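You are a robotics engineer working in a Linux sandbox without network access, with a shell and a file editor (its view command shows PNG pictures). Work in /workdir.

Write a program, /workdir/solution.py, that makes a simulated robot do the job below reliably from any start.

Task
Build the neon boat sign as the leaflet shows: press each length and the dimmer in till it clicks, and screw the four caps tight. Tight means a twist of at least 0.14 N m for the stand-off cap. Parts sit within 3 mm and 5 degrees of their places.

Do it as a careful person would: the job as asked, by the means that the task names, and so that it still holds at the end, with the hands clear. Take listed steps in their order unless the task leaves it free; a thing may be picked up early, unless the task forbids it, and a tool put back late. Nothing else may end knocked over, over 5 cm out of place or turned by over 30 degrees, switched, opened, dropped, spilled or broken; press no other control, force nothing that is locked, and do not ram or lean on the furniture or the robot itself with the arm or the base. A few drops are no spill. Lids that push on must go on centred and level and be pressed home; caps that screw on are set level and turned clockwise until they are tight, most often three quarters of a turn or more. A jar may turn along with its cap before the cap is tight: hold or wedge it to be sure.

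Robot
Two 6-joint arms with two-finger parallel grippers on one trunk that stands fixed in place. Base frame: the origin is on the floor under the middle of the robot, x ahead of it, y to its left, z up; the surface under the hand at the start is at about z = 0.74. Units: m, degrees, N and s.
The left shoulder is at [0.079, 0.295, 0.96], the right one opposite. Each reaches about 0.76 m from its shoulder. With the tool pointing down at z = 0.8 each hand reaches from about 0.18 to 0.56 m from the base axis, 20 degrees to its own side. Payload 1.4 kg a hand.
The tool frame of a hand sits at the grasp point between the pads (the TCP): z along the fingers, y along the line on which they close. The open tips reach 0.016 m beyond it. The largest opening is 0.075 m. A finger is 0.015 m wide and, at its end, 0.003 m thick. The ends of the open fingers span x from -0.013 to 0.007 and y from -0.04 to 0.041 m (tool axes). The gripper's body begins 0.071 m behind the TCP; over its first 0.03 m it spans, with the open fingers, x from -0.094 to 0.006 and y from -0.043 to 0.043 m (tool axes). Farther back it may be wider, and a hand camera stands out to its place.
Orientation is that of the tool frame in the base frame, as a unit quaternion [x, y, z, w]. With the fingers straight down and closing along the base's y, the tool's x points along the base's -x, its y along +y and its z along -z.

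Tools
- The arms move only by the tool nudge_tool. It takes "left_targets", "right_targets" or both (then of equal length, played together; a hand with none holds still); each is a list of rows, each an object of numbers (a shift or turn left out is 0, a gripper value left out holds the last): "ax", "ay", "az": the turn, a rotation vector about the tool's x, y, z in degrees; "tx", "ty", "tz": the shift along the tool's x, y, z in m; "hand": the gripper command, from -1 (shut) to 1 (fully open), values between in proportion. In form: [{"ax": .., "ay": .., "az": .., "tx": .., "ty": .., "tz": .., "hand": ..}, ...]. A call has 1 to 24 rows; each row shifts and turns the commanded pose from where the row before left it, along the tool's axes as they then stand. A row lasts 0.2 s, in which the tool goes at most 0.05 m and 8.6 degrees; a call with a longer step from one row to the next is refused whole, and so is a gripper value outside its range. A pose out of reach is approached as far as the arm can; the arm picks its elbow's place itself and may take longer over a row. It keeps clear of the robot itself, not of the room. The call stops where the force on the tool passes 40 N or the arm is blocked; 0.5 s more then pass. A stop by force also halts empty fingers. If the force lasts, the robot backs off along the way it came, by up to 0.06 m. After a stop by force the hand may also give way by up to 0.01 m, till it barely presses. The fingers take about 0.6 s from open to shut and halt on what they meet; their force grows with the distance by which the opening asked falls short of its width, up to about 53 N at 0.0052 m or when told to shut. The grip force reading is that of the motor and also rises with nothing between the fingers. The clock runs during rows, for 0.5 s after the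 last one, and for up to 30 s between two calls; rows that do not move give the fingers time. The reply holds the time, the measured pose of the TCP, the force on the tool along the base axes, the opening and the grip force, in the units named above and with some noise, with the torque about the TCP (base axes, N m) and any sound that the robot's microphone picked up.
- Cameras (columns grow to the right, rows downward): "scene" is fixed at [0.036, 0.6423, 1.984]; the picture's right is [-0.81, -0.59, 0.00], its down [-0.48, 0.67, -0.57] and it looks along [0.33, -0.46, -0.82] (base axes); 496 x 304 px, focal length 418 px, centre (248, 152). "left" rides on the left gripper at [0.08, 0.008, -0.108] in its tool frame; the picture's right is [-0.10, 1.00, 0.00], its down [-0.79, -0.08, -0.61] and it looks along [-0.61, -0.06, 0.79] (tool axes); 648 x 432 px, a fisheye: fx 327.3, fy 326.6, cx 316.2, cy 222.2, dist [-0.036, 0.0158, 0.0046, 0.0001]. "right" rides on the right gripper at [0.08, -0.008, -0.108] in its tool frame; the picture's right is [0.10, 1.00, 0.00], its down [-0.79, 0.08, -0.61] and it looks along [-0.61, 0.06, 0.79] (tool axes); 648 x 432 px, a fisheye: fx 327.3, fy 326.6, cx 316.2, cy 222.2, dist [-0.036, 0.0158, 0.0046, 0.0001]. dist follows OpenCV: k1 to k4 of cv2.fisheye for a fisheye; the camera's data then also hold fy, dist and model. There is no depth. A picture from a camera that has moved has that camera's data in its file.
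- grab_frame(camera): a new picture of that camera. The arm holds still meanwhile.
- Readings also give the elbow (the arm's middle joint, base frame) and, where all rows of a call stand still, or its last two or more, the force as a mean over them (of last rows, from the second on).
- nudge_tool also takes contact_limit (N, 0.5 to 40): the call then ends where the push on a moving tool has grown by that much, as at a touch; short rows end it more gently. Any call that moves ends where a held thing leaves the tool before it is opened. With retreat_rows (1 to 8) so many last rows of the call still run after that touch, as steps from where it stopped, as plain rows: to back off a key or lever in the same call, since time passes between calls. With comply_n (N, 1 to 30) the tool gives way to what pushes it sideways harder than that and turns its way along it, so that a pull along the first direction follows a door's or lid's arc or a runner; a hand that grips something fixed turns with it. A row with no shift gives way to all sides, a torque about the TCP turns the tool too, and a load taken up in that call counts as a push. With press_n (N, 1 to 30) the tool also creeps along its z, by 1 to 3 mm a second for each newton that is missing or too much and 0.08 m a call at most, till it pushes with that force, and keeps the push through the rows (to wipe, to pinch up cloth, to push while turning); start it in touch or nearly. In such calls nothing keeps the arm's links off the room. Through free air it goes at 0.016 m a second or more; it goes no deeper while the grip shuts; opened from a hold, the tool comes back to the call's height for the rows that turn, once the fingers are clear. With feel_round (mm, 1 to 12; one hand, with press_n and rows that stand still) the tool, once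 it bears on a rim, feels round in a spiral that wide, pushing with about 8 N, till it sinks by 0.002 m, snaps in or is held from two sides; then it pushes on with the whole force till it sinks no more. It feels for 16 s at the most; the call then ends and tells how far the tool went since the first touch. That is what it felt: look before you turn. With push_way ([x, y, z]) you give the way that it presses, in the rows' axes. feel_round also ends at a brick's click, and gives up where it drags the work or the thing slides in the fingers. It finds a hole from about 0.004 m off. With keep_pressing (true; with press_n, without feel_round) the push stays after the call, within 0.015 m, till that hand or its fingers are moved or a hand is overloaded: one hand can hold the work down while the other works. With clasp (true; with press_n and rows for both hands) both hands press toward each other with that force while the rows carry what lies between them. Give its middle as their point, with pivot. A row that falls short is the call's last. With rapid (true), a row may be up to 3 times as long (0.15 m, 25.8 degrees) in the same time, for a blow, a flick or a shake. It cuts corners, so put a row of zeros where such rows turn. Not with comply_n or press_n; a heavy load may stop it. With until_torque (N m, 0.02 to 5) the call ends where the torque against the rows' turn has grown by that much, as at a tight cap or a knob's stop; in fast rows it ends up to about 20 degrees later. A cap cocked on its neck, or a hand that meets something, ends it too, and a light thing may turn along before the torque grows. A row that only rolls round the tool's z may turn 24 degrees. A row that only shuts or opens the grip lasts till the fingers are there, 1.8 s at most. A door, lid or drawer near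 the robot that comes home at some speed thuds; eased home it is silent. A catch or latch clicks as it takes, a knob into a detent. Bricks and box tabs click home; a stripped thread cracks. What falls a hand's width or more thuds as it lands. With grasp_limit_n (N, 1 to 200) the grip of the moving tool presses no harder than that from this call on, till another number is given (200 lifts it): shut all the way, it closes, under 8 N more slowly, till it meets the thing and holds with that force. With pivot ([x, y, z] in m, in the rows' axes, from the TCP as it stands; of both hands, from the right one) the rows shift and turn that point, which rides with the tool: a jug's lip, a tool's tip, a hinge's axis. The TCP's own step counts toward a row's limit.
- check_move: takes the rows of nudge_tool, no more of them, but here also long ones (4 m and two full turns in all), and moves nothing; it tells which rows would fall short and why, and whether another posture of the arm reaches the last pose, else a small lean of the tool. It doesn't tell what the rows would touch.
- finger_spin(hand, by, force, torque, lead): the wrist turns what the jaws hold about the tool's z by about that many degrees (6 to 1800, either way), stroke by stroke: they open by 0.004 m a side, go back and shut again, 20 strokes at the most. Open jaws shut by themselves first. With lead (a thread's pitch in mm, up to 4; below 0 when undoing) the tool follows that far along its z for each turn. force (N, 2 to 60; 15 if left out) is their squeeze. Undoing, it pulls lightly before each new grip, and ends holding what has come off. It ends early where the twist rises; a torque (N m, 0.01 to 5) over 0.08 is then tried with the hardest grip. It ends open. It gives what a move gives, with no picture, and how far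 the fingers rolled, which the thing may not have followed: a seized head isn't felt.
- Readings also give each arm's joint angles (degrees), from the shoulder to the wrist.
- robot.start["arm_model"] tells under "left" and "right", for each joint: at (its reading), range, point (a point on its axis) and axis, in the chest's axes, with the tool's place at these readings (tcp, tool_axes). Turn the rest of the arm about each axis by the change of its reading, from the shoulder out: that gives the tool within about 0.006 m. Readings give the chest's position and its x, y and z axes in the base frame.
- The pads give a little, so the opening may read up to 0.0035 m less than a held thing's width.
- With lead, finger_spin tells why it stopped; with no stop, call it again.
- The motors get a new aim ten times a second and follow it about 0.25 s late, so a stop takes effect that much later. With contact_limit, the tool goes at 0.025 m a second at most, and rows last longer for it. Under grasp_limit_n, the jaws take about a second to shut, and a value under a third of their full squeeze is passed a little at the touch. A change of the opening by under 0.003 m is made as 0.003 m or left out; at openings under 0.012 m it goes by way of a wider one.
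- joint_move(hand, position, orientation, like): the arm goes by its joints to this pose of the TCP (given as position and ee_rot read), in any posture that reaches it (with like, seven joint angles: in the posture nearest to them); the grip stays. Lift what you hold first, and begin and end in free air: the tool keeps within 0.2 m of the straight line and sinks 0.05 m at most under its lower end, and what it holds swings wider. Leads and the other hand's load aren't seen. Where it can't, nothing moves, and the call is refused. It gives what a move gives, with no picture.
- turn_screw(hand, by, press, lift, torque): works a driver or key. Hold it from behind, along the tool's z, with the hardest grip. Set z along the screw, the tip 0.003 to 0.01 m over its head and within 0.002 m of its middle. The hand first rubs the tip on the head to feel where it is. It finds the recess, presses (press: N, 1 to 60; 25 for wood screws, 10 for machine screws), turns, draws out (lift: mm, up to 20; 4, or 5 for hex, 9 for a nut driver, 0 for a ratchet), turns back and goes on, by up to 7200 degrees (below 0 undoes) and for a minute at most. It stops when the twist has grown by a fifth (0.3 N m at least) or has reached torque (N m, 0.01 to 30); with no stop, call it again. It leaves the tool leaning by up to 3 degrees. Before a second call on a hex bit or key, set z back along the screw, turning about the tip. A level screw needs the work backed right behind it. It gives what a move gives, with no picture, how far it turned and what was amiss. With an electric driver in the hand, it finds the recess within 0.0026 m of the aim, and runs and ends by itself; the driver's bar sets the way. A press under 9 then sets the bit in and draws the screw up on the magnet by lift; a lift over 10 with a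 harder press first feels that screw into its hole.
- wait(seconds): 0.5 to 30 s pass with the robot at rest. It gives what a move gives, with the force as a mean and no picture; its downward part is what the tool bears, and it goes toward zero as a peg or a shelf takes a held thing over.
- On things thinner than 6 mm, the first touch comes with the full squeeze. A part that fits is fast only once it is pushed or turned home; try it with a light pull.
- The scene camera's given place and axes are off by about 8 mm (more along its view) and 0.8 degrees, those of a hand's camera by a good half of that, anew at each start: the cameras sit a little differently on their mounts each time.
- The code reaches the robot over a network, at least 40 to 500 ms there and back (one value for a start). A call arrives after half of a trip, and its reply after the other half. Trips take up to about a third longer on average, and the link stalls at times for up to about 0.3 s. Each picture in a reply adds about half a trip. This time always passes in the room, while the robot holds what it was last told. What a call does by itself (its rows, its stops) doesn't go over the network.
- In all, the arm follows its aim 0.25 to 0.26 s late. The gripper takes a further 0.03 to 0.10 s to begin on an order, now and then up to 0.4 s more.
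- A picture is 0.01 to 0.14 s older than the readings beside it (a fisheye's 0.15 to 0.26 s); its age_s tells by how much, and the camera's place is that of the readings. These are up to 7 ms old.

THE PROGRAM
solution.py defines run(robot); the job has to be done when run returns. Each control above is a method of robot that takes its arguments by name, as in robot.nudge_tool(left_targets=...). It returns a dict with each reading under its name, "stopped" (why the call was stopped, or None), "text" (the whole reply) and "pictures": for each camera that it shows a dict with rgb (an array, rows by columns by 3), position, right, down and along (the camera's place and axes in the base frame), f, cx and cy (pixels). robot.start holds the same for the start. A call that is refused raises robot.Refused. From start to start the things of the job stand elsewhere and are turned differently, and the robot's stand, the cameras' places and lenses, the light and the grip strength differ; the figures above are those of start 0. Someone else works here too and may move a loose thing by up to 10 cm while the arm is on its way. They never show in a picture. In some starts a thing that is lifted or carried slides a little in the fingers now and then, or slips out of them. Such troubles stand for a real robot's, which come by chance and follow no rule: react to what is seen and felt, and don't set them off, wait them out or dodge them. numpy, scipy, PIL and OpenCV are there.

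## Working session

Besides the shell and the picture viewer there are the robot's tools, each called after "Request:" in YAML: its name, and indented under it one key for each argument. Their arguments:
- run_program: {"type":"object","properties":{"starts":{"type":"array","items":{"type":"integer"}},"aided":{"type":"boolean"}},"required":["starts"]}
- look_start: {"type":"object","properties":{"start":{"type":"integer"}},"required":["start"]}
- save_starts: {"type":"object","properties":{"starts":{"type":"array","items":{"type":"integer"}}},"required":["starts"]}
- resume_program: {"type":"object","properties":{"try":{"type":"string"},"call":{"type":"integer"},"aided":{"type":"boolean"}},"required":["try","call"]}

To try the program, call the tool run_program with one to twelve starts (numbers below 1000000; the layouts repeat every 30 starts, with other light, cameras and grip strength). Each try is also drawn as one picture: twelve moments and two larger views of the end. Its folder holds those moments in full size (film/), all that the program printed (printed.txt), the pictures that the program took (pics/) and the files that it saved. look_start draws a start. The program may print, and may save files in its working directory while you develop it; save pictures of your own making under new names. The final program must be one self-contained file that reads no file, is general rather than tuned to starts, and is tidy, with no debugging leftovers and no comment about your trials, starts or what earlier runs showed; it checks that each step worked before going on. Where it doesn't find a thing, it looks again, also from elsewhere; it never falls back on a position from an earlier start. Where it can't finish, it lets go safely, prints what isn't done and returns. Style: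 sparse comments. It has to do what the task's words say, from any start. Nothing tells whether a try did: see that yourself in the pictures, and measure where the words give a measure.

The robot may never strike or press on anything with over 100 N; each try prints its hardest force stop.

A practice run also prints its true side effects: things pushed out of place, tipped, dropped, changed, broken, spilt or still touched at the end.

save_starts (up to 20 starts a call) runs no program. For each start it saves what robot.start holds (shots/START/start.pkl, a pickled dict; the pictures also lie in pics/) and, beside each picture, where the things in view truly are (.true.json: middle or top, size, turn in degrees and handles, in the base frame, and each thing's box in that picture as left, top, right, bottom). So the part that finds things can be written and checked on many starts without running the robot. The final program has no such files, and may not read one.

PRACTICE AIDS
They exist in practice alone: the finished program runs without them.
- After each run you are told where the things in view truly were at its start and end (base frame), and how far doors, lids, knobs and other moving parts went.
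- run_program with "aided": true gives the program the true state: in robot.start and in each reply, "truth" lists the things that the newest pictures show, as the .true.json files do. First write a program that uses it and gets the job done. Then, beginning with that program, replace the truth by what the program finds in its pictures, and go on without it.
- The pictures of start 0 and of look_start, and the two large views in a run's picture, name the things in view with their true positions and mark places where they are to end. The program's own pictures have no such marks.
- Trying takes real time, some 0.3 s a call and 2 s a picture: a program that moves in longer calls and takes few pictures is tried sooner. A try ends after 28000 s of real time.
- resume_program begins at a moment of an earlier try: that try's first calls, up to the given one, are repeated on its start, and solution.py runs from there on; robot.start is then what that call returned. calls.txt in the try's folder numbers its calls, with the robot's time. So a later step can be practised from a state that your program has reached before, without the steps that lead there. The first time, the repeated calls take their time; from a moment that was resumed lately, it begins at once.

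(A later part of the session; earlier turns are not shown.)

```bash
cd /workdir; cat src/80_work.py src/90_job.py; cat dev/harness.py dev/x7.py dev/mock.py dev/an.py dev/replay.py dev/brief.sh
```

```text
# ---------------------------------------------------------------- picking and placing

GRIP_FORCE = 45
PRESSES = (12, 15, 18, 21, 24, 27, 30, 33, 36, 36)


def way_out(tool):
    """Upward along the plane of the pads."""
    closing = tool[:3, 1]
    return unit(UP - closing * closing[2])


def tolerances(shape):
    """What is a small error in placing this part: shifts and turns about the base's axes."""
    tilt, yaw = min(0.0012 / shape.radius, 0.04), min(0.0006 / shape.radius, 0.03)
    return np.array([0.0005, 0.0005, 0.0012, tilt, tilt, yaw])


class Worker(Cell):
    def widest_opening(self, arm, tool, least, without=None):
        relief = Relief(self.bench, without)
        room = relief.clearance(arm, tool, least)
        for extra in (0.012, 0.008, 0.004):
            if all(relief.clearance(arm, tool, least + e) >= min(room, 0.001) for e in np.arange(0.002, extra + 0.003, 0.002)):
                return least + extra
        return least

    def spot_again(self, thing, picture):
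        """Brings a part's pose up to date; tells whether it lies as it was thought to."""
        shape, fit = fit_resting([picture], thing.shape, thing.pose, (16, 10, 6, 4, 3))
        log('  spot',thing.shape.name,fit.count,'%.2f'%fit.share,'sd %.1f'%(1000*np.sqrt(np.trace(fit.covariance[:2,:2]))),shape is thing.shape,untwist(inv(thing.pose)@fit.pose)*S6) #dbg
        if fit.share < 0.8 or np.sqrt(np.trace(fit.covariance[:2, :2])) > 0.005:
            return False
        same = shape is thing.shape and (shape.name == 'cap' or abs(untwist(inv(thing.pose) @ fit.pose)[5]) < 0.15)
        thing.shape, thing.pose, thing.distance = shape, fit.pose, norm(fit.pose[:3, 3] - picture.camera[:3, 3])
        return same

    def take(self, move):
        arm, thing = move.arm, move.thing
        tool = thing.pose @ move.hold
        overlooks = np.r_[tool @ pose(None, np.outer((0.09, 0.07, 0.05), -UP)), [shifted(tool, HOVER * UP)]]
        self.travel(arm, [overlooks[np.isfinite(strain(arm, overlooks, 0)).argmax()]], WIDE_OPEN)
        above = arm.look()
        if not self.spot_again(thing, above):
            self.bench.note(above)
            raise Trouble('the %s does not lie as it was seen' % thing.shape.name)
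        tool = thing.pose @ move.hold
        opening = self.widest_opening(arm, tool, move.opening)
        way = way_out(tool)
        arm.glide(arm.joints(np.array([shifted(tool, 0.04 * way), arm.near(tool, 0.02 * way)])), opening)
        close = arm.look()
        fit = fit_shape([close], thing.shape, thing.pose, (0.003, 0.003, 0.001, 0.3, 0.3, 2), (8, 5, 3))
        log('  close',fit.count,'%.2f'%fit.share,untwist(inv(thing.pose)@fit.pose)*S6,'open',opening) #dbg
        if fit.share < 0.6:
            raise Trouble('the %s has moved' % thing.shape.name)
        thing.pose = fit.pose
        tool = thing.pose @ move.hold
        arm.ease(tool, LOOSE)
        arm.settle(tool, LOOSE, 1.8, 3)
        self.grasp = inv(thing.pose) @ arm.tool
        log('  grip miss',arm.miss(tool)*S6) #dbg
        arm.grip(0, grasp_limit_n=GRIP_FORCE)
        if not self.fills_grip(arm, thing.shape):
            raise Trouble('the fingers have missed the %s' % thing.shape.name)
        self.bench.remove(thing)
        self.held = thing.shape
        arm.glide(arm.joints(np.array([shifted(arm.tool, HOVER * UP)])))
        self.check_hold(arm, arm.look())

    def fills_grip(self, arm, shape):
        return max(shape.width - 0.011, 0.003) < arm.width < shape.width + 0.004

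    def check_hold(self, arm, picture):
        """Finds how the part sits in the fingers; gives its pose and its shape as squashed by them."""
        def attempt(scale, reaches):
            shape = self.held.squashed(self.grasp, scale)
            return fit_shape([picture], shape, arm.tool @ inv(self.grasp), (0.002, 0.002, 0.002, 3, 3, 3), reaches), shape

        before=self.grasp #dbg
        if not self.fills_grip(arm, self.held):
            raise Trouble('the %s has slipped out' % self.held.name)
        likely = min((arm.width + 0.0003) / self.held.width, 1)
        self.grasp = inv(attempt(likely, (14, 10, 6, 4))[0].pose) @ arm.tool
        scales = {1, *np.minimum(likely + np.arange(-0.06, 0.07, 0.02), 1)}
        fit, shape = min((attempt(scale, (5, 3, 3)) for scale in scales), key=lambda a: a[0].misfit)
        self.grasp = inv(fit.pose) @ arm.tool
        log('  hold pic',picture.number,'w %.1f'%(arm.width*1000),fit.count,'%.2f %.2f'%(fit.share,fit.misfit),untwist(before@inv(self.grasp))*S6) #dbg
        return fit.pose, shape

    def let_go(self, arm, opening):
        """Opens the fingers and draws them off the part."""
        self.held = None
        arm.grip(opening)
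        tool, way = arm.tool, way_out(arm.tool)
        arm.ease(shifted(tool, 0.008 * way), LOOSE)
        arm.glide(arm.joints(np.array([shifted(tool, 0.016 * way), shifted(tool, 0.016 * way + 0.026 * UP)])))

    def put(self, arm, spot, flip):
        shape = self.held
        tool = spot @ resting_pose(shape, self.grasp, flip) @ self.grasp
        self.travel(arm, [shifted(tool, HOVER * UP), arm.near(tool, 0.014 * UP)])
        self.check_hold(arm, arm.look())
        tool = spot @ resting_pose(shape, self.grasp, flip) @ self.grasp
        arm.ease(shifted(tool, -0.003 * UP), LOOSE)
        log('  put miss',arm.miss(tool)*S6,'F',arm.force) #dbg
        if arm.miss(tool)[2] < -0.006:
            raise Trouble('something is in the way of the %s' % shape.name)
        lies = spot @ flat_pose(*(inv(spot) @ arm.tool @ inv(tool) @ spot)[:2, 3], 0, 0)
        self.bench.things.append(Thing(shape.upright if flip else shape, lies, 0.6))
        self.let_go(arm, shape.width + (0.006 if flip else 0.012))
        arm.look() #dbg

    def set_aside(self, arm):
        """Puts what the hand holds on a free spot of the table."""
        spots, crowded = self.bench.free_spots(self.held)
        tools = spots @ resting_pose(self.held, self.grasp, False) @ self.grasp
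        cost = crowded + strain(arm, tools) + 3 * norm(tools[:, :3, 3] - arm.tool[:3, 3])
        best = np.argsort(cost)[:min(np.isfinite(cost).sum(), 300)]
        best = best[Relief(self.bench).clearance(arm, shifted(tools[best], 0.004 * UP), self.held.width + 0.012) > 0]
        if not len(best):
            raise Trouble('there is no room for the %s' % self.held.name)
        self.put(arm, spots[best[0]], False)

    def sight(self, arm, board):
        """Finds the held part and the board in one picture; gives the board's pose as this arm sees it."""
        picture = arm.look()
        held = [self.check_hold(arm, picture)] if self.held else []
        fit = fit_board(picture, self.bench.places, board, (0.004, 0.004, 0.003, 1, 1, 1), (8, 5, 3, 3), held)
        log('  board',fit.count,'%.2f'%fit.share,untwist(inv(board)@fit.pose)*S6,'sd',np.sqrt(np.diag(fit.covariance))*S6) #dbg
        if fit.share < 0.5:
            raise Trouble('the board is not where it was')
        return fit.pose

    def lower_onto(self, arm, place):
        """Brings the held part down into its place; gives the board's pose and the tool's pose there."""
        cost, seats, _ = rate_seats(self.bench, Relief(self.bench), arm, place, self.grasp[None])
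        if not np.isfinite(cost[0]):
            raise Trouble('the %s cannot be seated from this grip' % place.shape.name)
        board, scales = self.bench.board, tolerances(place.shape)
        seat = inv(board) @ seats[0]

        def target(height=None):
            tool = board @ seat @ self.grasp
            if height is None:
                return tool
            hover = arm.near(tool, height * UP)
            lowest = apply(inv(board) @ hover @ inv(self.grasp), place.shape.points)[:, 2].min()
            return arm.near(tool, (2 * height - lowest) * UP)

        self.travel(arm, [shifted(target(), HOVER * UP), target(0.024)])
        board = self.sight(arm, board)
        for _ in range(4):
            arm.ease(target(0.0125), scales)
            board = self.sight(arm, board)
            arm.settle(target(0.0125), scales)
            log('  hover miss',arm.miss(target(0.0125))*S6) #dbg
            arm.ease(shifted(target(), -0.003 * UP), scales, shake=True)
            log('  down miss',arm.miss(target())*S6,'F',arm.force) #dbg
            rest = arm.aim
            board = self.sight(arm, board)
            off = apply(inv(board @ seat) @ arm.tool @ inv(self.grasp), place.shape.line) - place.shape.line
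            log('  off',off[[0,len(off)//2,-1]].ravel()*1000,true_of(self.robot,place.shape.name)) #dbg
            if off[:, 2].max() < 0.004 and norm(off[:, :2]).max() < 0.003:
                return board, rest
        raise Trouble('the %s does not go into its place' % place.shape.name)

    def press(self, arm, point, rest):
        """Presses harder and harder till the click, then eases off; tells whether it came."""
        for force in PRESSES:
            if 'snap' in arm.sound:
                break
            try:
                arm.push(point, force)
            except Trouble:
                break
        arm.jump(rest)
        log('  relaxed',arm.aim-arm.q,arm.force,self.robot.time) #dbg
        return 'snap' in arm.sound

    def seat(self, arm, place):
        arm.sound = ''
        board, rest = self.lower_onto(arm, place)
        clicked = self.press(arm, apply(arm.tool, (0, 0, 0.01)), rest)
        log('  PRESSED',place.shape.name,clicked) #dbg
        place.state = 'seated' if clicked else 'loose'
        self.let_go(arm, self.widest_opening(arm, arm.tool, place.shape.width + 0.006))
        self.sight(arm, board)
        log('  end',true_of(self.robot,place.shape.name)) #dbg
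# ---------------------------------------------------------------- the job

class Job(Worker):
    def candidates(self, place):
        seat = (self.bench.board @ place.seat)[:3, 3]
        return sorted((t for t in self.bench.things if t.shape.upright is place.shape), key=lambda t: norm(t.pose[:3, 3] - seat))

    def search(self, place):
        """Looks for a part all over the table."""
        for x, y in grid((0.3, 0.48, 0.66), (-0.62, -0.44, -0.26, 0.26, 0.44, 0.62)):
            picture = self.view(self.nearest_arm((x, y)), (x, y, TABLE_Z), 0.27)
            if picture:
                self.bench.note(picture)
            if self.candidates(place):
                return
        raise Trouble('the %s is nowhere to be seen' % place.shape.name)

    def advance(self, place):
        """One move toward filling a place."""
        if not self.candidates(place):
            self.search(place)
        move = Planner(self.bench, list(self.arms.values()), self.candidates(place)[0], place).best()
        if not move:
            raise Trouble('there is no way to take the %s' % place.shape.name)
        log('MOVE',place.shape.name,move.arm.hand,'cost %.1f'%move.cost,'spot',None if move.spot is None else move.spot[:2,3],'flip',move.flip,'from',move.thing.pose[:2,3],'hold',move.hold[:3,3]*1000,'tilt %.0f'%angle_between(move.hold[:3,2],-UP),'t',self.robot.time,'call',self.robot.count) #dbg
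        self.busy = move.arm
        self.take(move)
        if move.spot is None:
            self.seat(move.arm, place)
        else:
            self.put(move.arm, move.spot, move.flip)

    def recover(self):
        arm = self.busy
        if self.held and self.fills_grip(arm, self.held):
            arm.glide(arm.joints(np.array([shifted(arm.tool, 0.03 * UP)])))
            self.set_aside(arm)
        else:
            self.let_go(arm, max(arm.width, 0.025))

    def fill(self, place):
        for _ in range(4):
            if place.state != 'empty':
                return
            try:
                self.advance(place)
            except Trouble as trouble:
                log('TROUBLE',trouble) #dbg
                self.recover()
import pickle,os,time,traceback,re
np.set_printoptions(precision=2,suppress=True,linewidth=200)
LOG=open('log.txt','w');SHOTS=[];CALLS=[]
S6=np.array([1000,1000,1000,57.3,57.3,57.3])
def log(*a): print(*a,file=LOG,flush=True)
class Spy:
    def __init__(s,robot,count=0): s._r=robot;s.start=robot.start;s.Refused=robot.Refused;s.count=count;s.truth=robot.start.get('truth');s.time=robot.start.get('time_s',0)
    def __getattr__(s,name):
        f=getattr(s._r,name)
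        def call(**k):
            try: r=f(**k)
            except s.Refused as e: log('  REFUSED',name,str(e)[:300]);raise
            s.count+=1;s.time=r.get('time_s',s.time)
            if r.get('pictures'): s.truth=r.get('truth')
            CALLS.append((s.count,name,k,{a:b for a,b in r.items() if a not in('pictures','truth')}))
            extra=[l for l in r['text'].splitlines() if not re.match(r'(time_s|left_|right_|chest|right joints|left joints|stops so far)',l)]
            if extra and name!='grab_frame': log('  #%d %s: %s'%(s.count,name,' | '.join(extra)[:400]))
            return r
        return call
_look=Arm.look
def look(arm):
    p=_look(arm);p.number=len(SHOTS)
    SHOTS.append(dict(call=arm.robot.count,hand=arm.hand,q=p.q,tool=p.tool,mount=p.mount,gain=arm.gain,width=arm.width,truth=arm.robot.truth,force=arm.force));return p
Arm.look=look
class _P(pickle.Pickler):
    def persistent_id(s,o):
        if isinstance(o,Spy): return 'robot'
        if isinstance(o,type) and globals().get(o.__name__) is o and o.__module__==Arm.__module__: return 'class '+o.__name__
def checkpoint(w,tag,*more):
    with open('ck_%s.pkl'%tag,'wb') as f: _P(f).dump((w.robot.count,w,more))
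    log('checkpoint',tag,'call',w.robot.count,'t',w.robot.time)
def restore(robot,path):
    spy=Spy(robot) if robot else None
    class U(pickle.Unpickler):
        def persistent_load(s,i): return spy if i=='robot' else globals()[i[6:]]
    count,w,more=U(open(path,'rb')).load()
    if spy: spy.count=count
    return (w,*more)
def true_of(robot,name):
    t=robot.truth;t=t['things'] if isinstance(t,dict) else t or []
    return [(x['centre'],x['yaw'],x.get('tilt')) for x in t if name in x['name']]
def guarded(f):
    def run(robot):
        pickle.dump({k:v for k,v in robot.start.items() if k!='pictures'},open('start.pkl','wb'))
        try: f(robot)
        except Exception: s=traceback.format_exc();log(s);print(s[-600:])
        finally: pickle.dump((SHOTS,CALLS),open('calls.pkl','wb'))
    return run
@guarded
def run(robot):
    robot=Spy(robot);job=Job(robot);job.survey();checkpoint(job,'survey')
    log([(t.shape.name,t.pose[:2,3].round(3).tolist()) for t in job.bench.things])
    for i,place in enumerate(job.bench.places[:15]):
        job.fill(place);checkpoint(job,'%02d'%i)
# crude stand-in for the robot: play-operator joints, flat-shaded pictures, height-only contact.  usage: mock.py START [troubles]
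import os,sys,time as _t
exec(open('/workdir/dev/plantest.py').read().split("if __name__")[0])
RGB=dict(red=(200,40,40),orange=(240,140,30),yellow=(235,220,60),green=(40,200,60),blue=(30,110,230),purple=(140,60,200),pink=(240,130,190),white=(230,230,230),grey=(130,130,132))
class Mock:
    class Refused(Exception): pass
    def __init__(s,start,trouble=0):
        s.start=pickle.load(open(f'/workdir/shots/{start%40}/start.pkl','rb'));s.t=0;s.rng=np.random.default_rng(start);s.trouble=trouble
        b,_=setup(start%40);s.board=b.board;s.things=b.things;s.places=b.places
        s.q={h:read_joints(h,s.start) for h in SIDE};s.aim={h:v.copy() for h,v in s.q.items()};s.w={h:.075 for h in SIDE};s.F={h:np.zeros(3) for h in SIDE}
        s.err={h:ERROR_MEAN+ERROR_SPREAD*s.rng.normal(size=18)*.6 for h in SIDE};s.held={};s.text='';s.fixed=[];s.rays={};s.stopped=None;s.turned={}
        s.tex=np.full((1080,1440,3),45,np.uint8)
        for p in s.places[:14]: cv2.polylines(s.tex,[np.int32((apply(p.seat,p.shape.line)[:,:2]+BOARD_HALF)*4000*16)],False,(150,150,150),11,cv2.LINE_AA,4)
    def tool(s,h,q=None):
        q=s.q[h] if q is None else q;return true_tool(h,s.err[h],q+sag(h,q))
    def reply(s):
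        r=dict(time_s=s.t,stopped=s.stopped,text=s.text,pictures={});s.text='';s.stopped=None
        for h,q in s.q.items():
            q=q+BACKLASH*np.clip(s.aim[h]-q,-1,1);side=SIDE[h];r[h+'_joint angles']=[-side*q[0],q[1],0,q[2]+90,q[3],side*q[4]+90,-side*q[5]]
            r[h+'_position']=forward(h,q)[:3,3];r[h+'_width']=s.w[h];r[h+'_ft_force']=s.F[h];r[h+'_moment']=[0,0,0];r[h+'_grip_force']=0
        return r
    def seat_of(s,t,frame):
        for p in s.places:
            if p.shape is t.shape:
                for a in p.shape.turns if t.shape.name!='cap' else [yaw_of(inv(s.board@p.seat)@frame)]:
                    f=s.board@p.seat@pose(turn(2,a))
                    if norm((apply(frame,t.shape.line)-apply(f,t.shape.line))[:,:2]).max()<.0028: return f
    def floor(s,pts): return np.where((abs(apply(inv(s.board),pts)[:,:2])-BOARD_HALF).max(1)<0,BOARD_Z,TABLE_Z)
    def gap(s,h,q):
        T=s.tool(h,q);pts=apply(T,fingers(s.w[h])[::3]);g=(pts[:,2]-s.floor(pts)).min();s.on=None
        for t in s.things:
            if t is s.held.get(h,[0])[0]:
                f=T@s.held[h][1];pts=apply(f,t.shape.points[::3]);fl=s.floor(pts);seat=s.seat_of(t,f)
                if fl.max()>.75 and seat is not None: e=apply(f,t.shape.line)[:,2].mean()-BOARD_Z-.003
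                else: e=(pts[:,2]-fl-.0085*(fl>.75)).min()
                if e<g: g=e;s.on=(t,seat)
            elif s.w[h]<.004 and t.pose[2,3]>.76:
                tip=apply(T,(0,0,.016))
                if norm((apply(t.pose,t.shape.line)-tip)[:,:2]).min()<.006: g=tip[2]-t.pose[2,3]-.015;s.on=(t,s.seat_of(t,t.pose))
        return g
    def go(s,h,aim):
        assert np.isfinite(aim).all(),'row out of reach'
        lag=(aim+s.aim[h])/2;s.aim[h]=aim;b=np.array([.5,.1+.15*abs(weight_torque(h,s.q[h])[1]),1.15,1.15,1.1,.85])+s.rng.normal(size=6)*.05;q=np.clip(s.q[h],lag-BIAS-b,lag-BIAS+b);s.F[h]=np.zeros(3)
        if s.tool(h,q)[2,3]<.9 and s.gap(h,q)<-1e-5 and s.gap(h,q)<s.gap(h,s.q[h]):
            J=jacobian(h,s.q[h])[:3];tau=(s.q[h]-q)*STIFFNESS;s.F[h]=np.linalg.lstsq(J.T,tau,rcond=None)[0];F=s.F[h];lo,hi=s.q[h],q
            for _ in range(6):
                mid=(lo+hi)/2
                if s.gap(h,mid)<0: hi=mid
                else: lo=mid
            q=lo;s.gap(h,hi)
            if s.on and s.on[1] is not None and F[2]>20 and s.on[0] not in s.fixed and s.on[0].shape.name!='cap': s.fixed.append(s.on[0]);s.text+='heard: snap'
        s.q[h]=q
        if h in s.held:
            t=s.held[h][0];t.pose=s.tool(h)@s.held[h][1]
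            if t.pose[2,3]>.8 and s.rng.random()<.004*s.trouble: print('  [slips out]',t.shape.name,s.t);s.drop(h);s.w[h]=0
            elif t.pose[2,3]>.8 and s.rng.random()<.01*s.trouble: print('  [slides]',t.shape.name,s.t);s.held[h]=(t,twist(np.array([.003,0,.002,0,.1,0])*s.rng.normal(size=6))@s.held[h][1])
    def drop(s,h):
        t=s.held.pop(h)[0];seat=s.seat_of(t,t.pose)
        if seat is not None and t.pose[2,3]<BOARD_Z+.011: t.pose=seat;return
        f=t.pose@t.shape.to_upright;up=t.shape.upright;z=s.floor(f[None,:3,3])[0];z+=.0085*(z>.75)
        if f[2,2]>.75 or not up.on_side: t.shape=up;t.pose=flat_pose(*f[:2,3],z,yaw_of(f))
        else: t.shape=up.on_side;t.pose=flat_pose(*apply(f,(0,0,.0075))[:2],z,yaw_of(f)+180*(f[2,1]<0))
    def hand(s,h,v):
        w=.0375*(v+1)
        if h in s.held:
            if w>s.held[h][0].shape.width: s.drop(h);s.w[h]=w
            return
        T=s.tool(h)
        for t in s.things:
            p=apply(inv(T)@t.pose,t.shape.line+.007*UP);near=(abs(p[:,0])<.012)&(abs(p[:,1])<s.w[h]/2-t.shape.width/2+.002)&(p[:,2]<.0225)&(p[:,2]>-.005)
            if w<t.shape.width and near.any() and t not in s.fixed:
                s.held[h]=(t,shifted(inv(T)@t.pose,(0,-p[near,1].mean(),0)));s.w[h]=t.shape.width-.0003;return
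        s.w[h]=w
    def nudge_tool(s,**k):
        for h in SIDE:
            rows=k.get(h+'_targets',[]);assert len(rows)<=24
            for r in rows:
                x=np.r_[[r.get(a,0) for a in('tx','ty','tz')],np.radians([r.get(a,0) for a in('ax','ay','az')])];assert np.isfinite(x).all() and norm(x[:3])<.05
                if 'hand' in r: s.hand(h,r['hand'])
                s.go(h,inverse(h,forward(h,s.aim[h])@twist(x)));s.t+=.2
            if rows: s.go(h,s.aim[h])
            for t in s.things:
                if s.trouble and t.pose[2,3]<.745 and not s.held and norm(t.pose[:3,3]-s.tool(h)[:3,3])<.12 and s.rng.random()<.02*s.trouble:
                    f=shifted(t.pose,np.r_[s.rng.uniform(-.07,.07,2),0]);L=apply(f,t.shape.line)
                    if s.floor(apply(f,t.shape.points*(1.3,2,1))).max()<.75 and all(o is t or norm(apply(o.pose,o.shape.line)[:,None]-L).min()>.03 for o in s.things): t.pose=f;print('  [moved]',t.shape.name,s.t)
        s.t+=.8;return s.reply()
    def joint_move(s,hand,position,orientation,like=None):
        s.aim[hand]=inverse(hand,pose(Rotation.from_quat(orientation).as_matrix(),position));s.go(hand,s.aim[hand]);s.t+=2;return s.reply()
    def grab_frame(s,camera):
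        shot=dict(s.start['pictures'][camera]);P=Picture(shot,np.ones(3),MOUNT[camera],0);P.place(s.tool(camera))
        if camera not in s.rays:
            d=(grid(np.arange(432),np.arange(648))[:,::-1]-P.centre)/P.focal;r=norm(d);a=np.linspace(0,1.5,500);a=np.interp(r,a*np.polyval([*P.dist[::-1],1],a*a),a)
            s.rays[camera]=np.float32(np.c_[d*(np.sin(a)/np.maximum(r,1e-9))[:,None],np.cos(a)]).reshape(432,648,3)
        M=inv(s.board)@P.camera;R=s.rays[camera]@np.float32(M[:3,:3].T);k=M[2,3]/np.maximum(-R[...,2],1e-3);at=(M[:2,3]+R[...,:2]*k[...,None]+BOARD_HALF)*4000
        im=cv2.remap(s.tex,*np.float32(at).transpose(2,0,1),cv2.INTER_LINEAR,borderValue=tuple(TABLE_RGB));im=cv2.resize(im,None,fx=2,fy=2)
        def fill(px,c):
            if abs(px).max()<1e4: cv2.fillConvexPoly(im,cv2.convexHull(np.int32((px*2+.5)*16)),c,8,4)
        for t in sorted(s.things,key=lambda t:t.pose[2,3]):
            if apply(inv(P.camera),t.pose[:3,3])[2]>.02:
                r=P.pixels(t.pose,t.shape.rings)
                for pair in zip(r,r[1:]): fill(np.concatenate(pair),RGB[t.shape.colour])
        for c,side in zip(FINGER_CORNERS,(SIDE[camera],-SIDE[camera])):
            c=finger(np.r_[c,[(-.05,.01,-.06)]],side,s.w[camera])
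            for idx in ([0,1,2,5,4],[2,3,6,5]): fill(P.pixels(P.tool,c[idx]),(25,25,28))
        shot['rgb']=cv2.resize(im,None,fx=.5,fy=.5,interpolation=cv2.INTER_AREA);s.t+=.4;s.n=getattr(s,'n',0)+1
        if os.environ.get('PICS'): cv2.imwrite('mock%03d.png'%(s.n-1),shot['rgb'][...,::-1])
        r=s.reply();r['pictures']={camera:shot};return r
if __name__=='__main__':
    os.makedirs('/workdir/tmp/m'+sys.argv[1],exist_ok=True);os.chdir('/workdir/tmp/m'+sys.argv[1]);m=Mock(int(sys.argv[1]),float(sys.argv[2]) if sys.argv[2:] else 0)
    import types;sol=types.ModuleType('sol');sys.modules['sol']=sol;exec(compile(open('/workdir/solution.py').read(),'/workdir/solution.py','exec'),sol.__dict__)
    t0=_t.time();sol.run(m);print('t %.0f cpu %.0f fixed %d'%(m.t,_t.time()-t0,len(m.fixed)))
exec(open('/workdir/dev/load.py').read())
import os
_src=open('/workdir/dev/harness.py').read().replace("open('log.txt','w')","sys.stdout");exec(_src)
def load_run(d):
    shots,calls=pickle.load(open(f'/workdir/runs/{d}/calls.pkl','rb'))
    files=sorted(glob.glob(f'/workdir/runs/{d}/pics/*.png'),key=lambda f:int(os.path.basename(f).split('_')[0]))
    files=[f for f in files if not os.path.basename(f).startswith('000')][-len(shots):]
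    for s,f in zip(shots,files): s['file']=f
    return shots,calls
def pic(s):
    j=json.load(open(s['file'][:-3]+'json'));j['rgb']=cv2.imread(s['file'])[...,::-1].copy()
    p=Picture(j,s['gain'],s['mount'],s['width']);p.q,p.hand=s['q'],s['hand'];p.place(s['tool']);p.raw=j['rgb'][...,::-1].copy();return p
def sheet(ims,cols,out='/workdir/tmp/m.png'):
    ims=list(ims);ims+=[ims[0]*0]*(-len(ims)%cols)
    cv2.imwrite(out,np.vstack([np.hstack(ims[i:i+cols]) for i in range(0,len(ims),cols)]))
def crop(p,solids=(),box=(190,450,32,312),sc=1.3,text=''):
    im=cv2.resize(p.raw,None,fx=sc,fy=sc,interpolation=cv2.INTER_CUBIC)
    for i,(f,s) in enumerate(solids): draw(p,f,s,im,[(255,0,255),(0,255,255),(0,0,255)][i%3],sc)
    x0,x1,y0,y1=(int(v*sc) for v in box);im=im[y0:y1,x0:x1][::-1,::-1].copy()
    cv2.putText(im,text,(4,14),0,.5,(0,255,255),1);return im
# replays a recorded run through the program that made it: G=load(run); patch G.*; play(G,run)
import pickle,glob,os,json,cv2,types,sys,numpy as np
class Done(BaseException): pass
class Replay:
    class Refused(Exception): pass
    def __init__(s,d,upto=1e9):
        d='/workdir/runs/'+d;s.shots,s.calls=pickle.load(open(d+'/calls.pkl','rb'));s.i=0;s.n=0;s.upto=upto
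        s.files=[f for f in sorted(glob.glob(d+'/pics/*.png'),key=lambda f:int(os.path.basename(f).split('_')[0])) if not os.path.basename(f).startswith('000')][-len(s.shots):]
        s.start=pickle.load(open(d+'/start.pkl','rb')) if os.path.exists(d+'/start.pkl') else pickle.load(open('/workdir/shots/%s/start.pkl'%d.split('start')[1],'rb'))
    def __getattr__(s,name):
        if name.startswith('_'): raise AttributeError(name)
        def call(**k):
            if s.i>=min(len(s.calls),s.upto): raise Done
            c=s.calls[s.i];s.i+=1
            if c[1]!=name: print('DIVERGED at',c[0],c[1],name);raise Done
            r=dict(c[3],pictures={})
            if name=='grab_frame':
                f=s.files[s.n];j=json.load(open(f[:-3]+'json'));j['rgb']=cv2.imread(f)[...,::-1].copy();r['pictures']={k['camera']:j};r['truth']=s.shots[s.n]['truth'];s.n+=1
            return r
        return call
def load(d):
    os.makedirs('/workdir/tmp/rp',exist_ok=True);os.chdir('/workdir/tmp/rp');G=types.ModuleType('sol');sys.modules['sol']=G
    exec(compile(open('/workdir/runs/%s/solution.py'%d).read(),'sol.py','exec'),G.__dict__);return G
def play(G,d,upto=1e9):
    try: G.run(Replay(d,upto))
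    except Done: pass
for f in "$@"; do echo -n "$f: "; grep -E "MOVE|TROUBLE|PRESSED|  off |Error" $f/log.txt | sed 's/long gleam/lgleam/;s/short gleam/sgleam/;s/deck line/deck/' | awk '/MOVE/{printf "; %s %s%s%s",$2,substr($3,1,1),$5,($7=="None"?"":($0~/flip True/?"F":"M"));next}/  off /{printf ".";next}/PRESSED/{printf ($3=="True"?" OK":" NOSNAP");next}{printf " [%s]",$0}'; echo; done
```

```bash
cd /workdir; ls runs runs/* | head -80; ls shots | head -50; nproc
```

```text
runs:
002_start1
004_start0
005_start0
005_start2
005_start9
006_start0
006_start17
006_start19
006_start22
006_start3
006_start4
006_start6
006_start8
007_start0
007_start2
008_start0
008_start2
009_start0
009_start2
010_start0
011_start0
012_start0
013_start0
013_start2
014_start0
014_start2
015_start0
015_start2
015_start3
015_start4

runs/002_start1:
pics

runs/004_start0:
calls.txt
film
film.png
pics
printed.txt
solution.py

runs/005_start0:
calls.txt
film
film.png
log.pkl
pics
printed.txt
solution.py

runs/005_start2:
calls.txt
film
film.png
log.pkl
pics
printed.txt
solution.py

runs/005_start9:
calls.txt
film
film.png
log.pkl
pics
printed.txt
solution.py

runs/006_start0:
calls.txt
film
film.png
log.pkl
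pics
printed.txt
solution.py

runs/006_start17:
0
1
10
11
12
13
14
15
16
17
18
19
2
20
21
22
23
24
25
26
27
28
29
3
30
31
32
33
34
35
36
37
38
39
4
5
6
7
8
9
2
```

View /workdir/runs/015_start4/film.png

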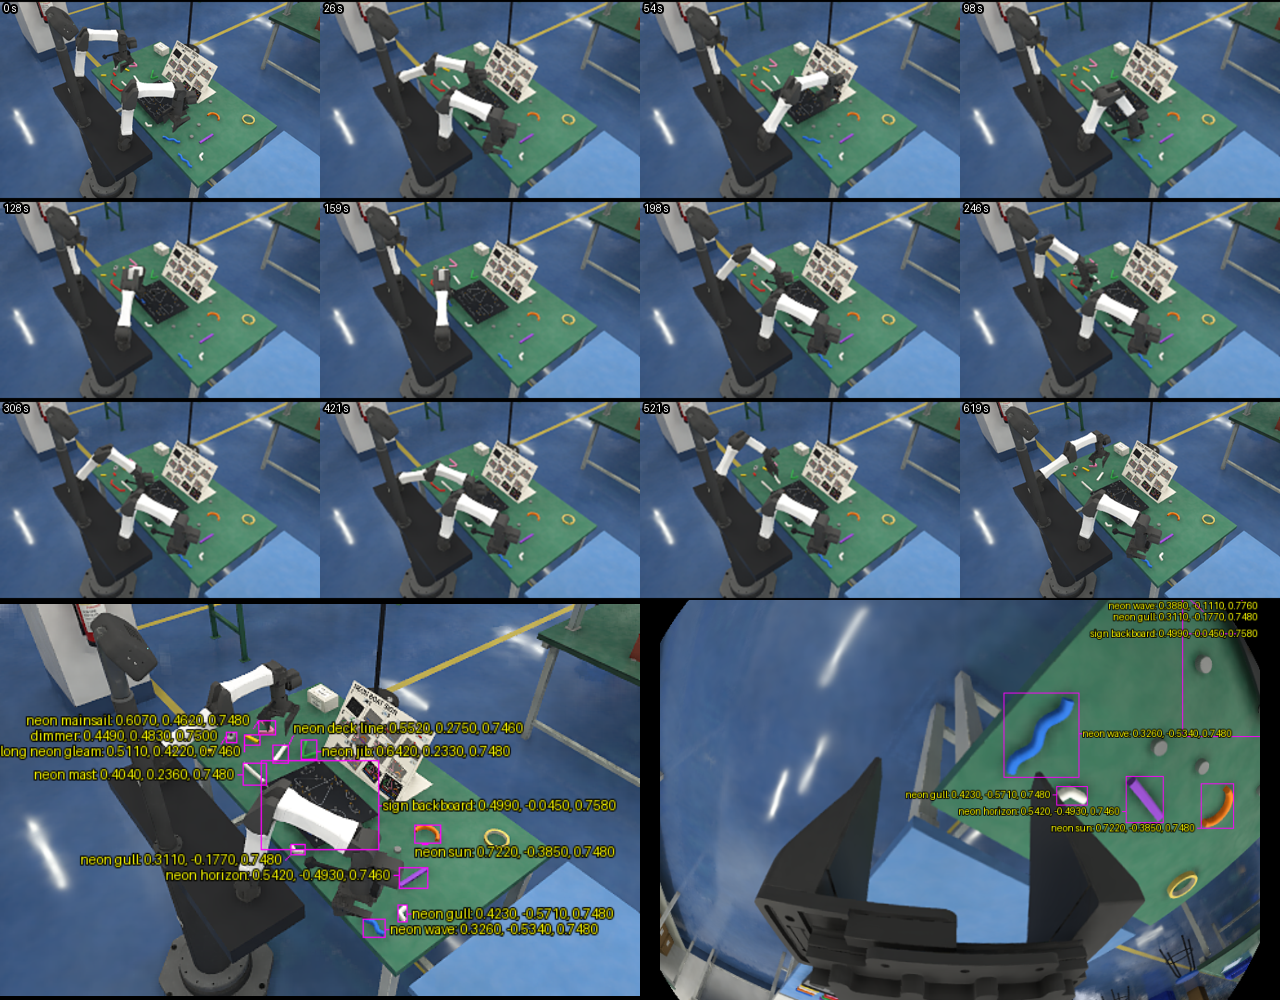

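```bash
cd /workdir; sh dev/brief.sh runs/015_start*; head -c 7000 runs/015_start4/log.txt; for s in 0 2 3 4; do tail -1 runs/015_start$s/calls.txt | cut -c1-150; ls runs/015_start$s/pics/*.png | wc -l; done
```

```text
runs/015_start0: ; wave r0.5.... [TROUBLE the wave does not go into its place]; wave r0.4.... [TROUBLE the wave does not go into its place]; wave r0.4.... [TROUBLE the wave does not go into its place]; wave r0.4.... [TROUBLE the wave does not go into its place]; wave r0.5.... [TROUBLE the wave does not go into its place]; wave r0.5.... [TROUBLE the wave does not go into its place]; wave r0.5.... [TROUBLE the wave does not go into its place]; wave r0.5.... [TROUBLE the wave does not go into its place]; hull l0.2.... [TROUBLE the hull does not go into its place]; hull l0.2.... [TROUBLE the hull does not go into its place]; hull l0.2.... [TROUBLE the hull does not go into its place]; hull l0.2.... [TROUBLE the hull does not go into its place]; deck l4.5F [TROUBLE there is no way to take the deck] [TROUBLE there is no way to take the deck] [TROUBLE there is no way to take the deck]; mast l0.8.... [TROUBLE the mast does not go into its place]; mast l0.5.... [TROUBLE the mast does not go into its place]; mast l0.5.... [TROUBLE the mast does not go into its place]; mast l0.5.... [TROUBLE the mast does not go into its place]; pennant l6.2M; pennant l7.3F; pennant l4.5 [TROUBLE the board is not where it was]
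runs/015_start2:  [TROUBLE there is no way to take the wave] [AttributeError: 'Job' object has no attribute 'busy']
runs/015_start3:  [TROUBLE there is no way to take the wave] [AttributeError: 'Job' object has no attribute 'busy']
runs/015_start4: ; wave r0.3.... [TROUBLE the wave does not go into its place]; wave l0.1.... [TROUBLE the wave does not go into its place]; wave l0.1.... [TROUBLE the wave does not go into its place]; wave l0.1.... [TROUBLE the wave does not go into its place]; wave l0.3.. OK; hull l0.5... OK; deck l3.2F [TROUBLE the fingers have missed the deck]; deck l3.2F [TROUBLE the move was stopped: stopped in row 21 (left hand): the held thing left the tool; the commanded pose is now the measured one]; deck l2.9F; deck l0.2 [TROUBLE the deck does not lie as it was seen]
checkpoint survey call 52 t 82.4
[('cap', [0.255, 0.491]), ('short gleam', [0.316, 0.465]), ('mainsail', [0.598, 0.462]), ('deck line', [0.497, 0.258]), ('dimmer', [0.44, 0.484]), ('pennant', [0.394, 0.423]), ('long gleam', [0.499, 0.421]), ('hull', [0.334, 0.287]), ('mast', [0.394, 0.236]), ('jib', [0.632, 0.234]), ('wave', [0.317, -0.535]), ('gull', [0.413, -0.57]), ('horizon', [0.532, -0.492]), ('cap', [0.468, -0.427]), ('wave', [0.348, -0.365]), ('cap', [0.43, -0.293]), ('gull', [0.301, -0.178]), ('mast', [0.779, -0.229])]
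MOVE wave right cost 0.3 spot None flip False from [ 0.35 -0.36] hold [ 1.97  1.04 19.4 ] tilt 12 t 82.4 call 52
  spot wave 78 1.00 sd 0.5 True [ 0.42 -0.06  0.19  0.03 -0.03 -0.18]
  close 54 1.00 [ 0.68  0.25  0.11  0.06 -0.07  0.25] open 0.033
  grip miss [ 0.83 -0.18  1.12 -0.12  0.16  0.04]
  hold pic 26 w 7.0 30 1.00 0.06 [ 1.27  0.23  1.1  -0.07  1.3   2.24]
  hold pic 27 w 7.0 30 1.00 0.05 [ 0.35  0.46 -0.12  1.3  -1.52  0.06]
  board 129 0.91 [-0.33  1.    0.16  0.21  0.19 -0.25] sd [0.24 0.11 0.23 0.12 0.13 0.08]
  hold pic 28 w 7.0 30 1.00 0.06 [ 0.22  0.35  0.28  0.   -0.78  0.28]
  board 123 0.93 [-0.47 -0.43 -0.07 -0.   -0.04  0.21] sd [0.27 0.09 0.21 0.12 0.11 0.08]
  hover miss [ 0.37  0.65 -1.07  0.39 -0.7   0.06]
  down miss [ 5.65  2.17 -8.34  0.58 -1.56  0.39] F [-4.9 -5.4  7.5]
  hold pic 29 w 7.0 30 1.00 0.06 [ 0.16  0.03 -0.01 -0.43 -0.73  0.42]
  board 124 0.93 [-0.04 -0.31 -0.97 -0.04 -0.04 -0.03] sd [0.24 0.08 0.2  0.12 0.12 0.07]
  off [ 2.85 -5.77  7.98  2.83 -5.68  9.33  2.82 -5.59 10.67] [([0.326, -0.534, 0.748], 94.0, 0), ([0.387, 0.029, 0.784], 87.0, 3)]
  hold pic 30 w 7.0 30 1.00 0.10 [-0.35 -0.44 -0.26 -0.97  0.2   0.83]
  board 123 0.92 [ 1.57  0.87  0.17  0.07 -0.09 -0.14] sd [0.24 0.09 0.2  0.12 0.12 0.07]
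  hover miss [ 0.12  1.25  0.3   1.42 -2.04  0.03]
  down miss [ 3.22  3.11 -8.68  1.25 -2.93  0.11] F [-4.1 -3.5  7.3]
  hold pic 31 w 7.0 30 1.00 0.07 [ 0.41  0.46  0.02  1.88 -0.33 -0.92]
  board 122 0.91 [ 0.03 -0.04 -0.15 -0.13  0.11 -0.07] sd [0.25 0.08 0.21 0.12 0.12 0.07]
  off [ 4.2  -2.59  6.61  4.17 -3.54  8.54  4.12 -4.42 10.37] [([0.326, -0.534, 0.748], 94.0, 0), ([0.39, 0.027, 0.783], 87.0, 3)]
  hold pic 32 w 7.0 27 0.90 0.29 [-0.32 -0.14 -0.16 -1.28 -0.21  0.98]
  board 121 0.94 [-0.38  0.39  1.78  0.15 -0.01 -0.  ] sd [0.26 0.09 0.21 0.12 0.11 0.08]
  hover miss [-0.16  0.04  1.55  1.55 -1.81  0.38]
  down miss [ 5.    1.72 -7.14  1.49 -2.86  0.4 ] F [-5.8 -5.3  7. ]
  hold pic 33 w 7.0 30 1.00 0.09 [ 0.42  0.38  0.34  1.25 -0.17 -1.1 ]
  board 126 0.93 [-0.   -0.5  -1.97 -0.12  0.01  0.03] sd [0.25 0.08 0.2  0.11 0.11 0.07]
  off [ 2.82 -3.32  7.37  2.79 -4.87  9.28  2.72 -6.33 11.11] [([0.326, -0.534, 0.748], 94.0, 0), ([0.388, 0.029, 0.784], 86.0, 4)]
  hold pic 34 w 7.0 30 1.00 0.07 [-0.21 -0.29 -0.08 -0.42  0.38  0.38]
  board 127 0.94 [-0.18  0.5   0.53  0.16 -0.07  0.08] sd [0.25 0.08 0.2  0.11 0.12 0.07]
  hover miss [ 0.7   0.64  0.18  1.32 -1.27  0.13]
  down miss [ 2.69  0.54 -8.12  1.13 -1.72  0.05] F [-6.7 -4.8  6. ]
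  hold pic 35 w 7.0 30 1.00 0.11 [ 0.35  0.55  0.26  1.99  0.16 -1.17]
  board 123 0.95 [ 0.14 -0.81 -0.26 -0.18  0.03 -0.07] sd [0.26 0.08 0.2  0.11 0.11 0.08]
  off [ 1.35 -0.72  7.19  1.35 -1.9   8.33  1.31 -3.01  9.38] [([0.326, -0.534, 0.748], 94.0, 0), ([0.391, 0.03, 0.783], 87.0, 3)]
TROUBLE the wave does not go into its place
  hold pic 36 w 7.0 30 1.00 0.05 [-0.34 -0.4  -0.35 -1.37  0.25  0.3 ]
  put miss [ 6.06 -0.51 -1.72  1.32 -0.53  0.77] F [-1.7  0.   7.4]
  #99 nudge_tool: right hand out of reach, approached as far as the arm can: row 1 (row 1: the arm can't take that pose from this posture; short by 0.0 m and 3.0 degrees)
MOVE wave left cost 0.1 spot None flip False from [0.31 0.1 ] hold [-1.97 -1.04 19.4 ] tilt 12 t 161.8 call 102
  spot wave 74 0.97 sd 0.5 True [-0.62 -1.51  0.55 -0.    0.   -0.63]
  close 61 0.94 [-0.49 -0.28 -0.18 -0.03  0.04  0.17] open 0.033
  grip miss [ 0.75 -0.74 -0.19 -0.16  0.33  0.  ]
  hold pic 40 w 7.0 30 1.00 0.04 [-1.45 -1.28  1.72 -0.82  0.43  1.69]
  hold pic 41 w 7.0 29 0.97 0.10 [-0.2  -0.51  0.66 -0.48  0.36  0.16]
  board 153 0.91 [ 0.32 -0.05 -0.23 -0.05 -0.08 -0.12] sd [0.32 0.19 0.48 0.14 0.11 0.1 ]
  hold pic 42 w 7.0 30 1.00 0.08 [-0.08 -0.13  0.15 -0.12  0.42  0.03]
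  board 120 0.90 [-0.36  0.38 -0.    0.17  0.2   0.03] sd [0.33 0.24 0.54 0.16 0.13 0.11]
  hover miss [ 2.94 -1.78  0.96 -1.41 -0.86  0.13]
  down miss [ 3.78 -3.   -8.24 -1.88 -0.43  0.17] F [-5.5  5.1  9.6]
  hold pic 43 w 7.0 30 1.00 0.05 [-0.12 -0.02  0.05  0.55  0.58 -0.37]
  board 115 0.88 [ 0.9  -1.19 -0.89 -0.16  0.01 -0.03] sd [0.36 0.27 0.56 0.17 0.14 0.13]
  off [-4.31 -2.42 11.26 -4.36 -2.96  8.73 -4.42 -3.47  6.34] [([0.326, -0.534, 0.748], 94.0, 0), ([0.392, 0.031, 0.783], 88.0, 3)]
  hold pic 44 w 7.0 30 1.00 0.04 [-0.19 -0.03  0.23  0.53  0.18 -0.06]
  board 116 0.90 [-0.04  0.24  0.3  -0.05 -0.1   0.09] sd [0.36 0.27 0.56 0.17 0.14 0.13]
  hover miss [ 1.88 -4.73  1.17 -1.8  -0.39 -0.25]
  down miss [ 2.39 -4.52 -8.54 -1.58 -0.16 -0.15] F [-6.   2.6  8.5]
  hold pic 45 w 7.0 30 1.00 0.05 [-0.26 -0.13  0.21  0.17  0.69 -0.47]
  board 113 0.90 [-1.04  0.57 -0.61  0.03 -0.01 -0.01] sd [0.35 0.26 0.59 0.19 0.13 0.12]
  off [-4.02 -3.05 11.69 -4.06 -3.37  9.33 -4.11 -3.67  7.11] [([0.326, -0.534, 0.748], 94.0, 0), ([0.392, 0.031, 0.783], 89.0, 2)]
  hold pic 46 w 7.0 30 1.00 0.04 [-0.45 -0.28  0.41 -0.53  0.05 -0.62]
  board 113 0.89 [-0.13  0.12  0.21 -0.02 -0.02  0.06] sd [0.33 0.25 0.57 0.18 0.13 0.11]
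  hover miss [ 2.82 -4.03  0.29 -2.54 -1.07 -0.18]
  down miss [ 3.66 -3.69 -9.23 -2.32 -0.85 -0.03] F [-5.5  4.5 10.2]
  hold pic 47 w 7.0 30 1.00 0.06 [ 0.18  0.23 -0.54 -0.01  0.44  0.53]
  board 113 0.90 [-0.19  0.18 -0.45  0.02  0.03 -0.07] sd [0.31 0.24 0.55 0.18 0.13 0.1 ]
  off [-3.65 -4.73 11.86 -3.73 -4.1   9.02 -3.78 -3.51  6.39] [([0.326, -0.534, 0.748], 94.0, 0), ([0.391, 0.03, 0.783], 90.0, 2)]
  hold pic 48 w 7.0 30 1.00 0.05 [ 0.04  0.08 -0.14 -0.11  0.13  0.12]
  board 114 0.90 [-0.25  0.43  0.34  0.06 -0.05  0.03] sd [0.32 0.24 0.56 0.18 0.13 0.1 ]
  hover miss [ 3.12 -2.51  0.66 -3.11 -1.26  0.32]
  down miss [ 3.27 -2.47 -8.96 -2.85 -1.04  0.19] F [-5.6  4.3 10. ]
  hold pic 49 w 7.0 30 1.00 0.07 [0.01 0.07 0.13 0.6  0.09 0.47]
  board 117 0.92 [-0.07  0.19 -0.18 -0.03 -0.    0.1 ] sd [0.33 0.24 0.55 0.17 0.13 0.11]
  off [-3.2  -3.85 12.12 -3.28 -3.69  9.08 -3.35 -3.54  6.24] [([0.326, -0.534, 0.748], 94.0, 0), ([0.392, 0.03, 0.782], 89.0, 2)]
TROUBLE the wave does not go into its place
  hold pic 50 w 7.0 30 1.00 0.06 [ 0.28  0.37 -0.4   0.66 -0.12  0.29]
  put miss [ 1.47 -1.04 -1.34 -0.23  0.22 -0.29] F [-0.7  0.6  8.6]
MOVE wave left cost 0.1 spot None flip False from [0.32 0.1 ] hold [-1.97 -1.04 19.4 ] tilt 12 t 242.1 call 156
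  spot wave 75 0.99 sd 0.5 True [ 1.45  1.5   0.31 -0.    0.01  1.35]
  close 54 1.00 [ 0.21 -0.49 -0.18 -0.03  0.05  0.13] open 0.033
  grip miss [ 0.97 -0.53 -0.45 -0.04 -0.01858 1505.3 s nudge_tool
270
52 83.4 s grab_frame
27
53 93.8 s grab_frame
27
410 619.1 s nudge_tool
124
```

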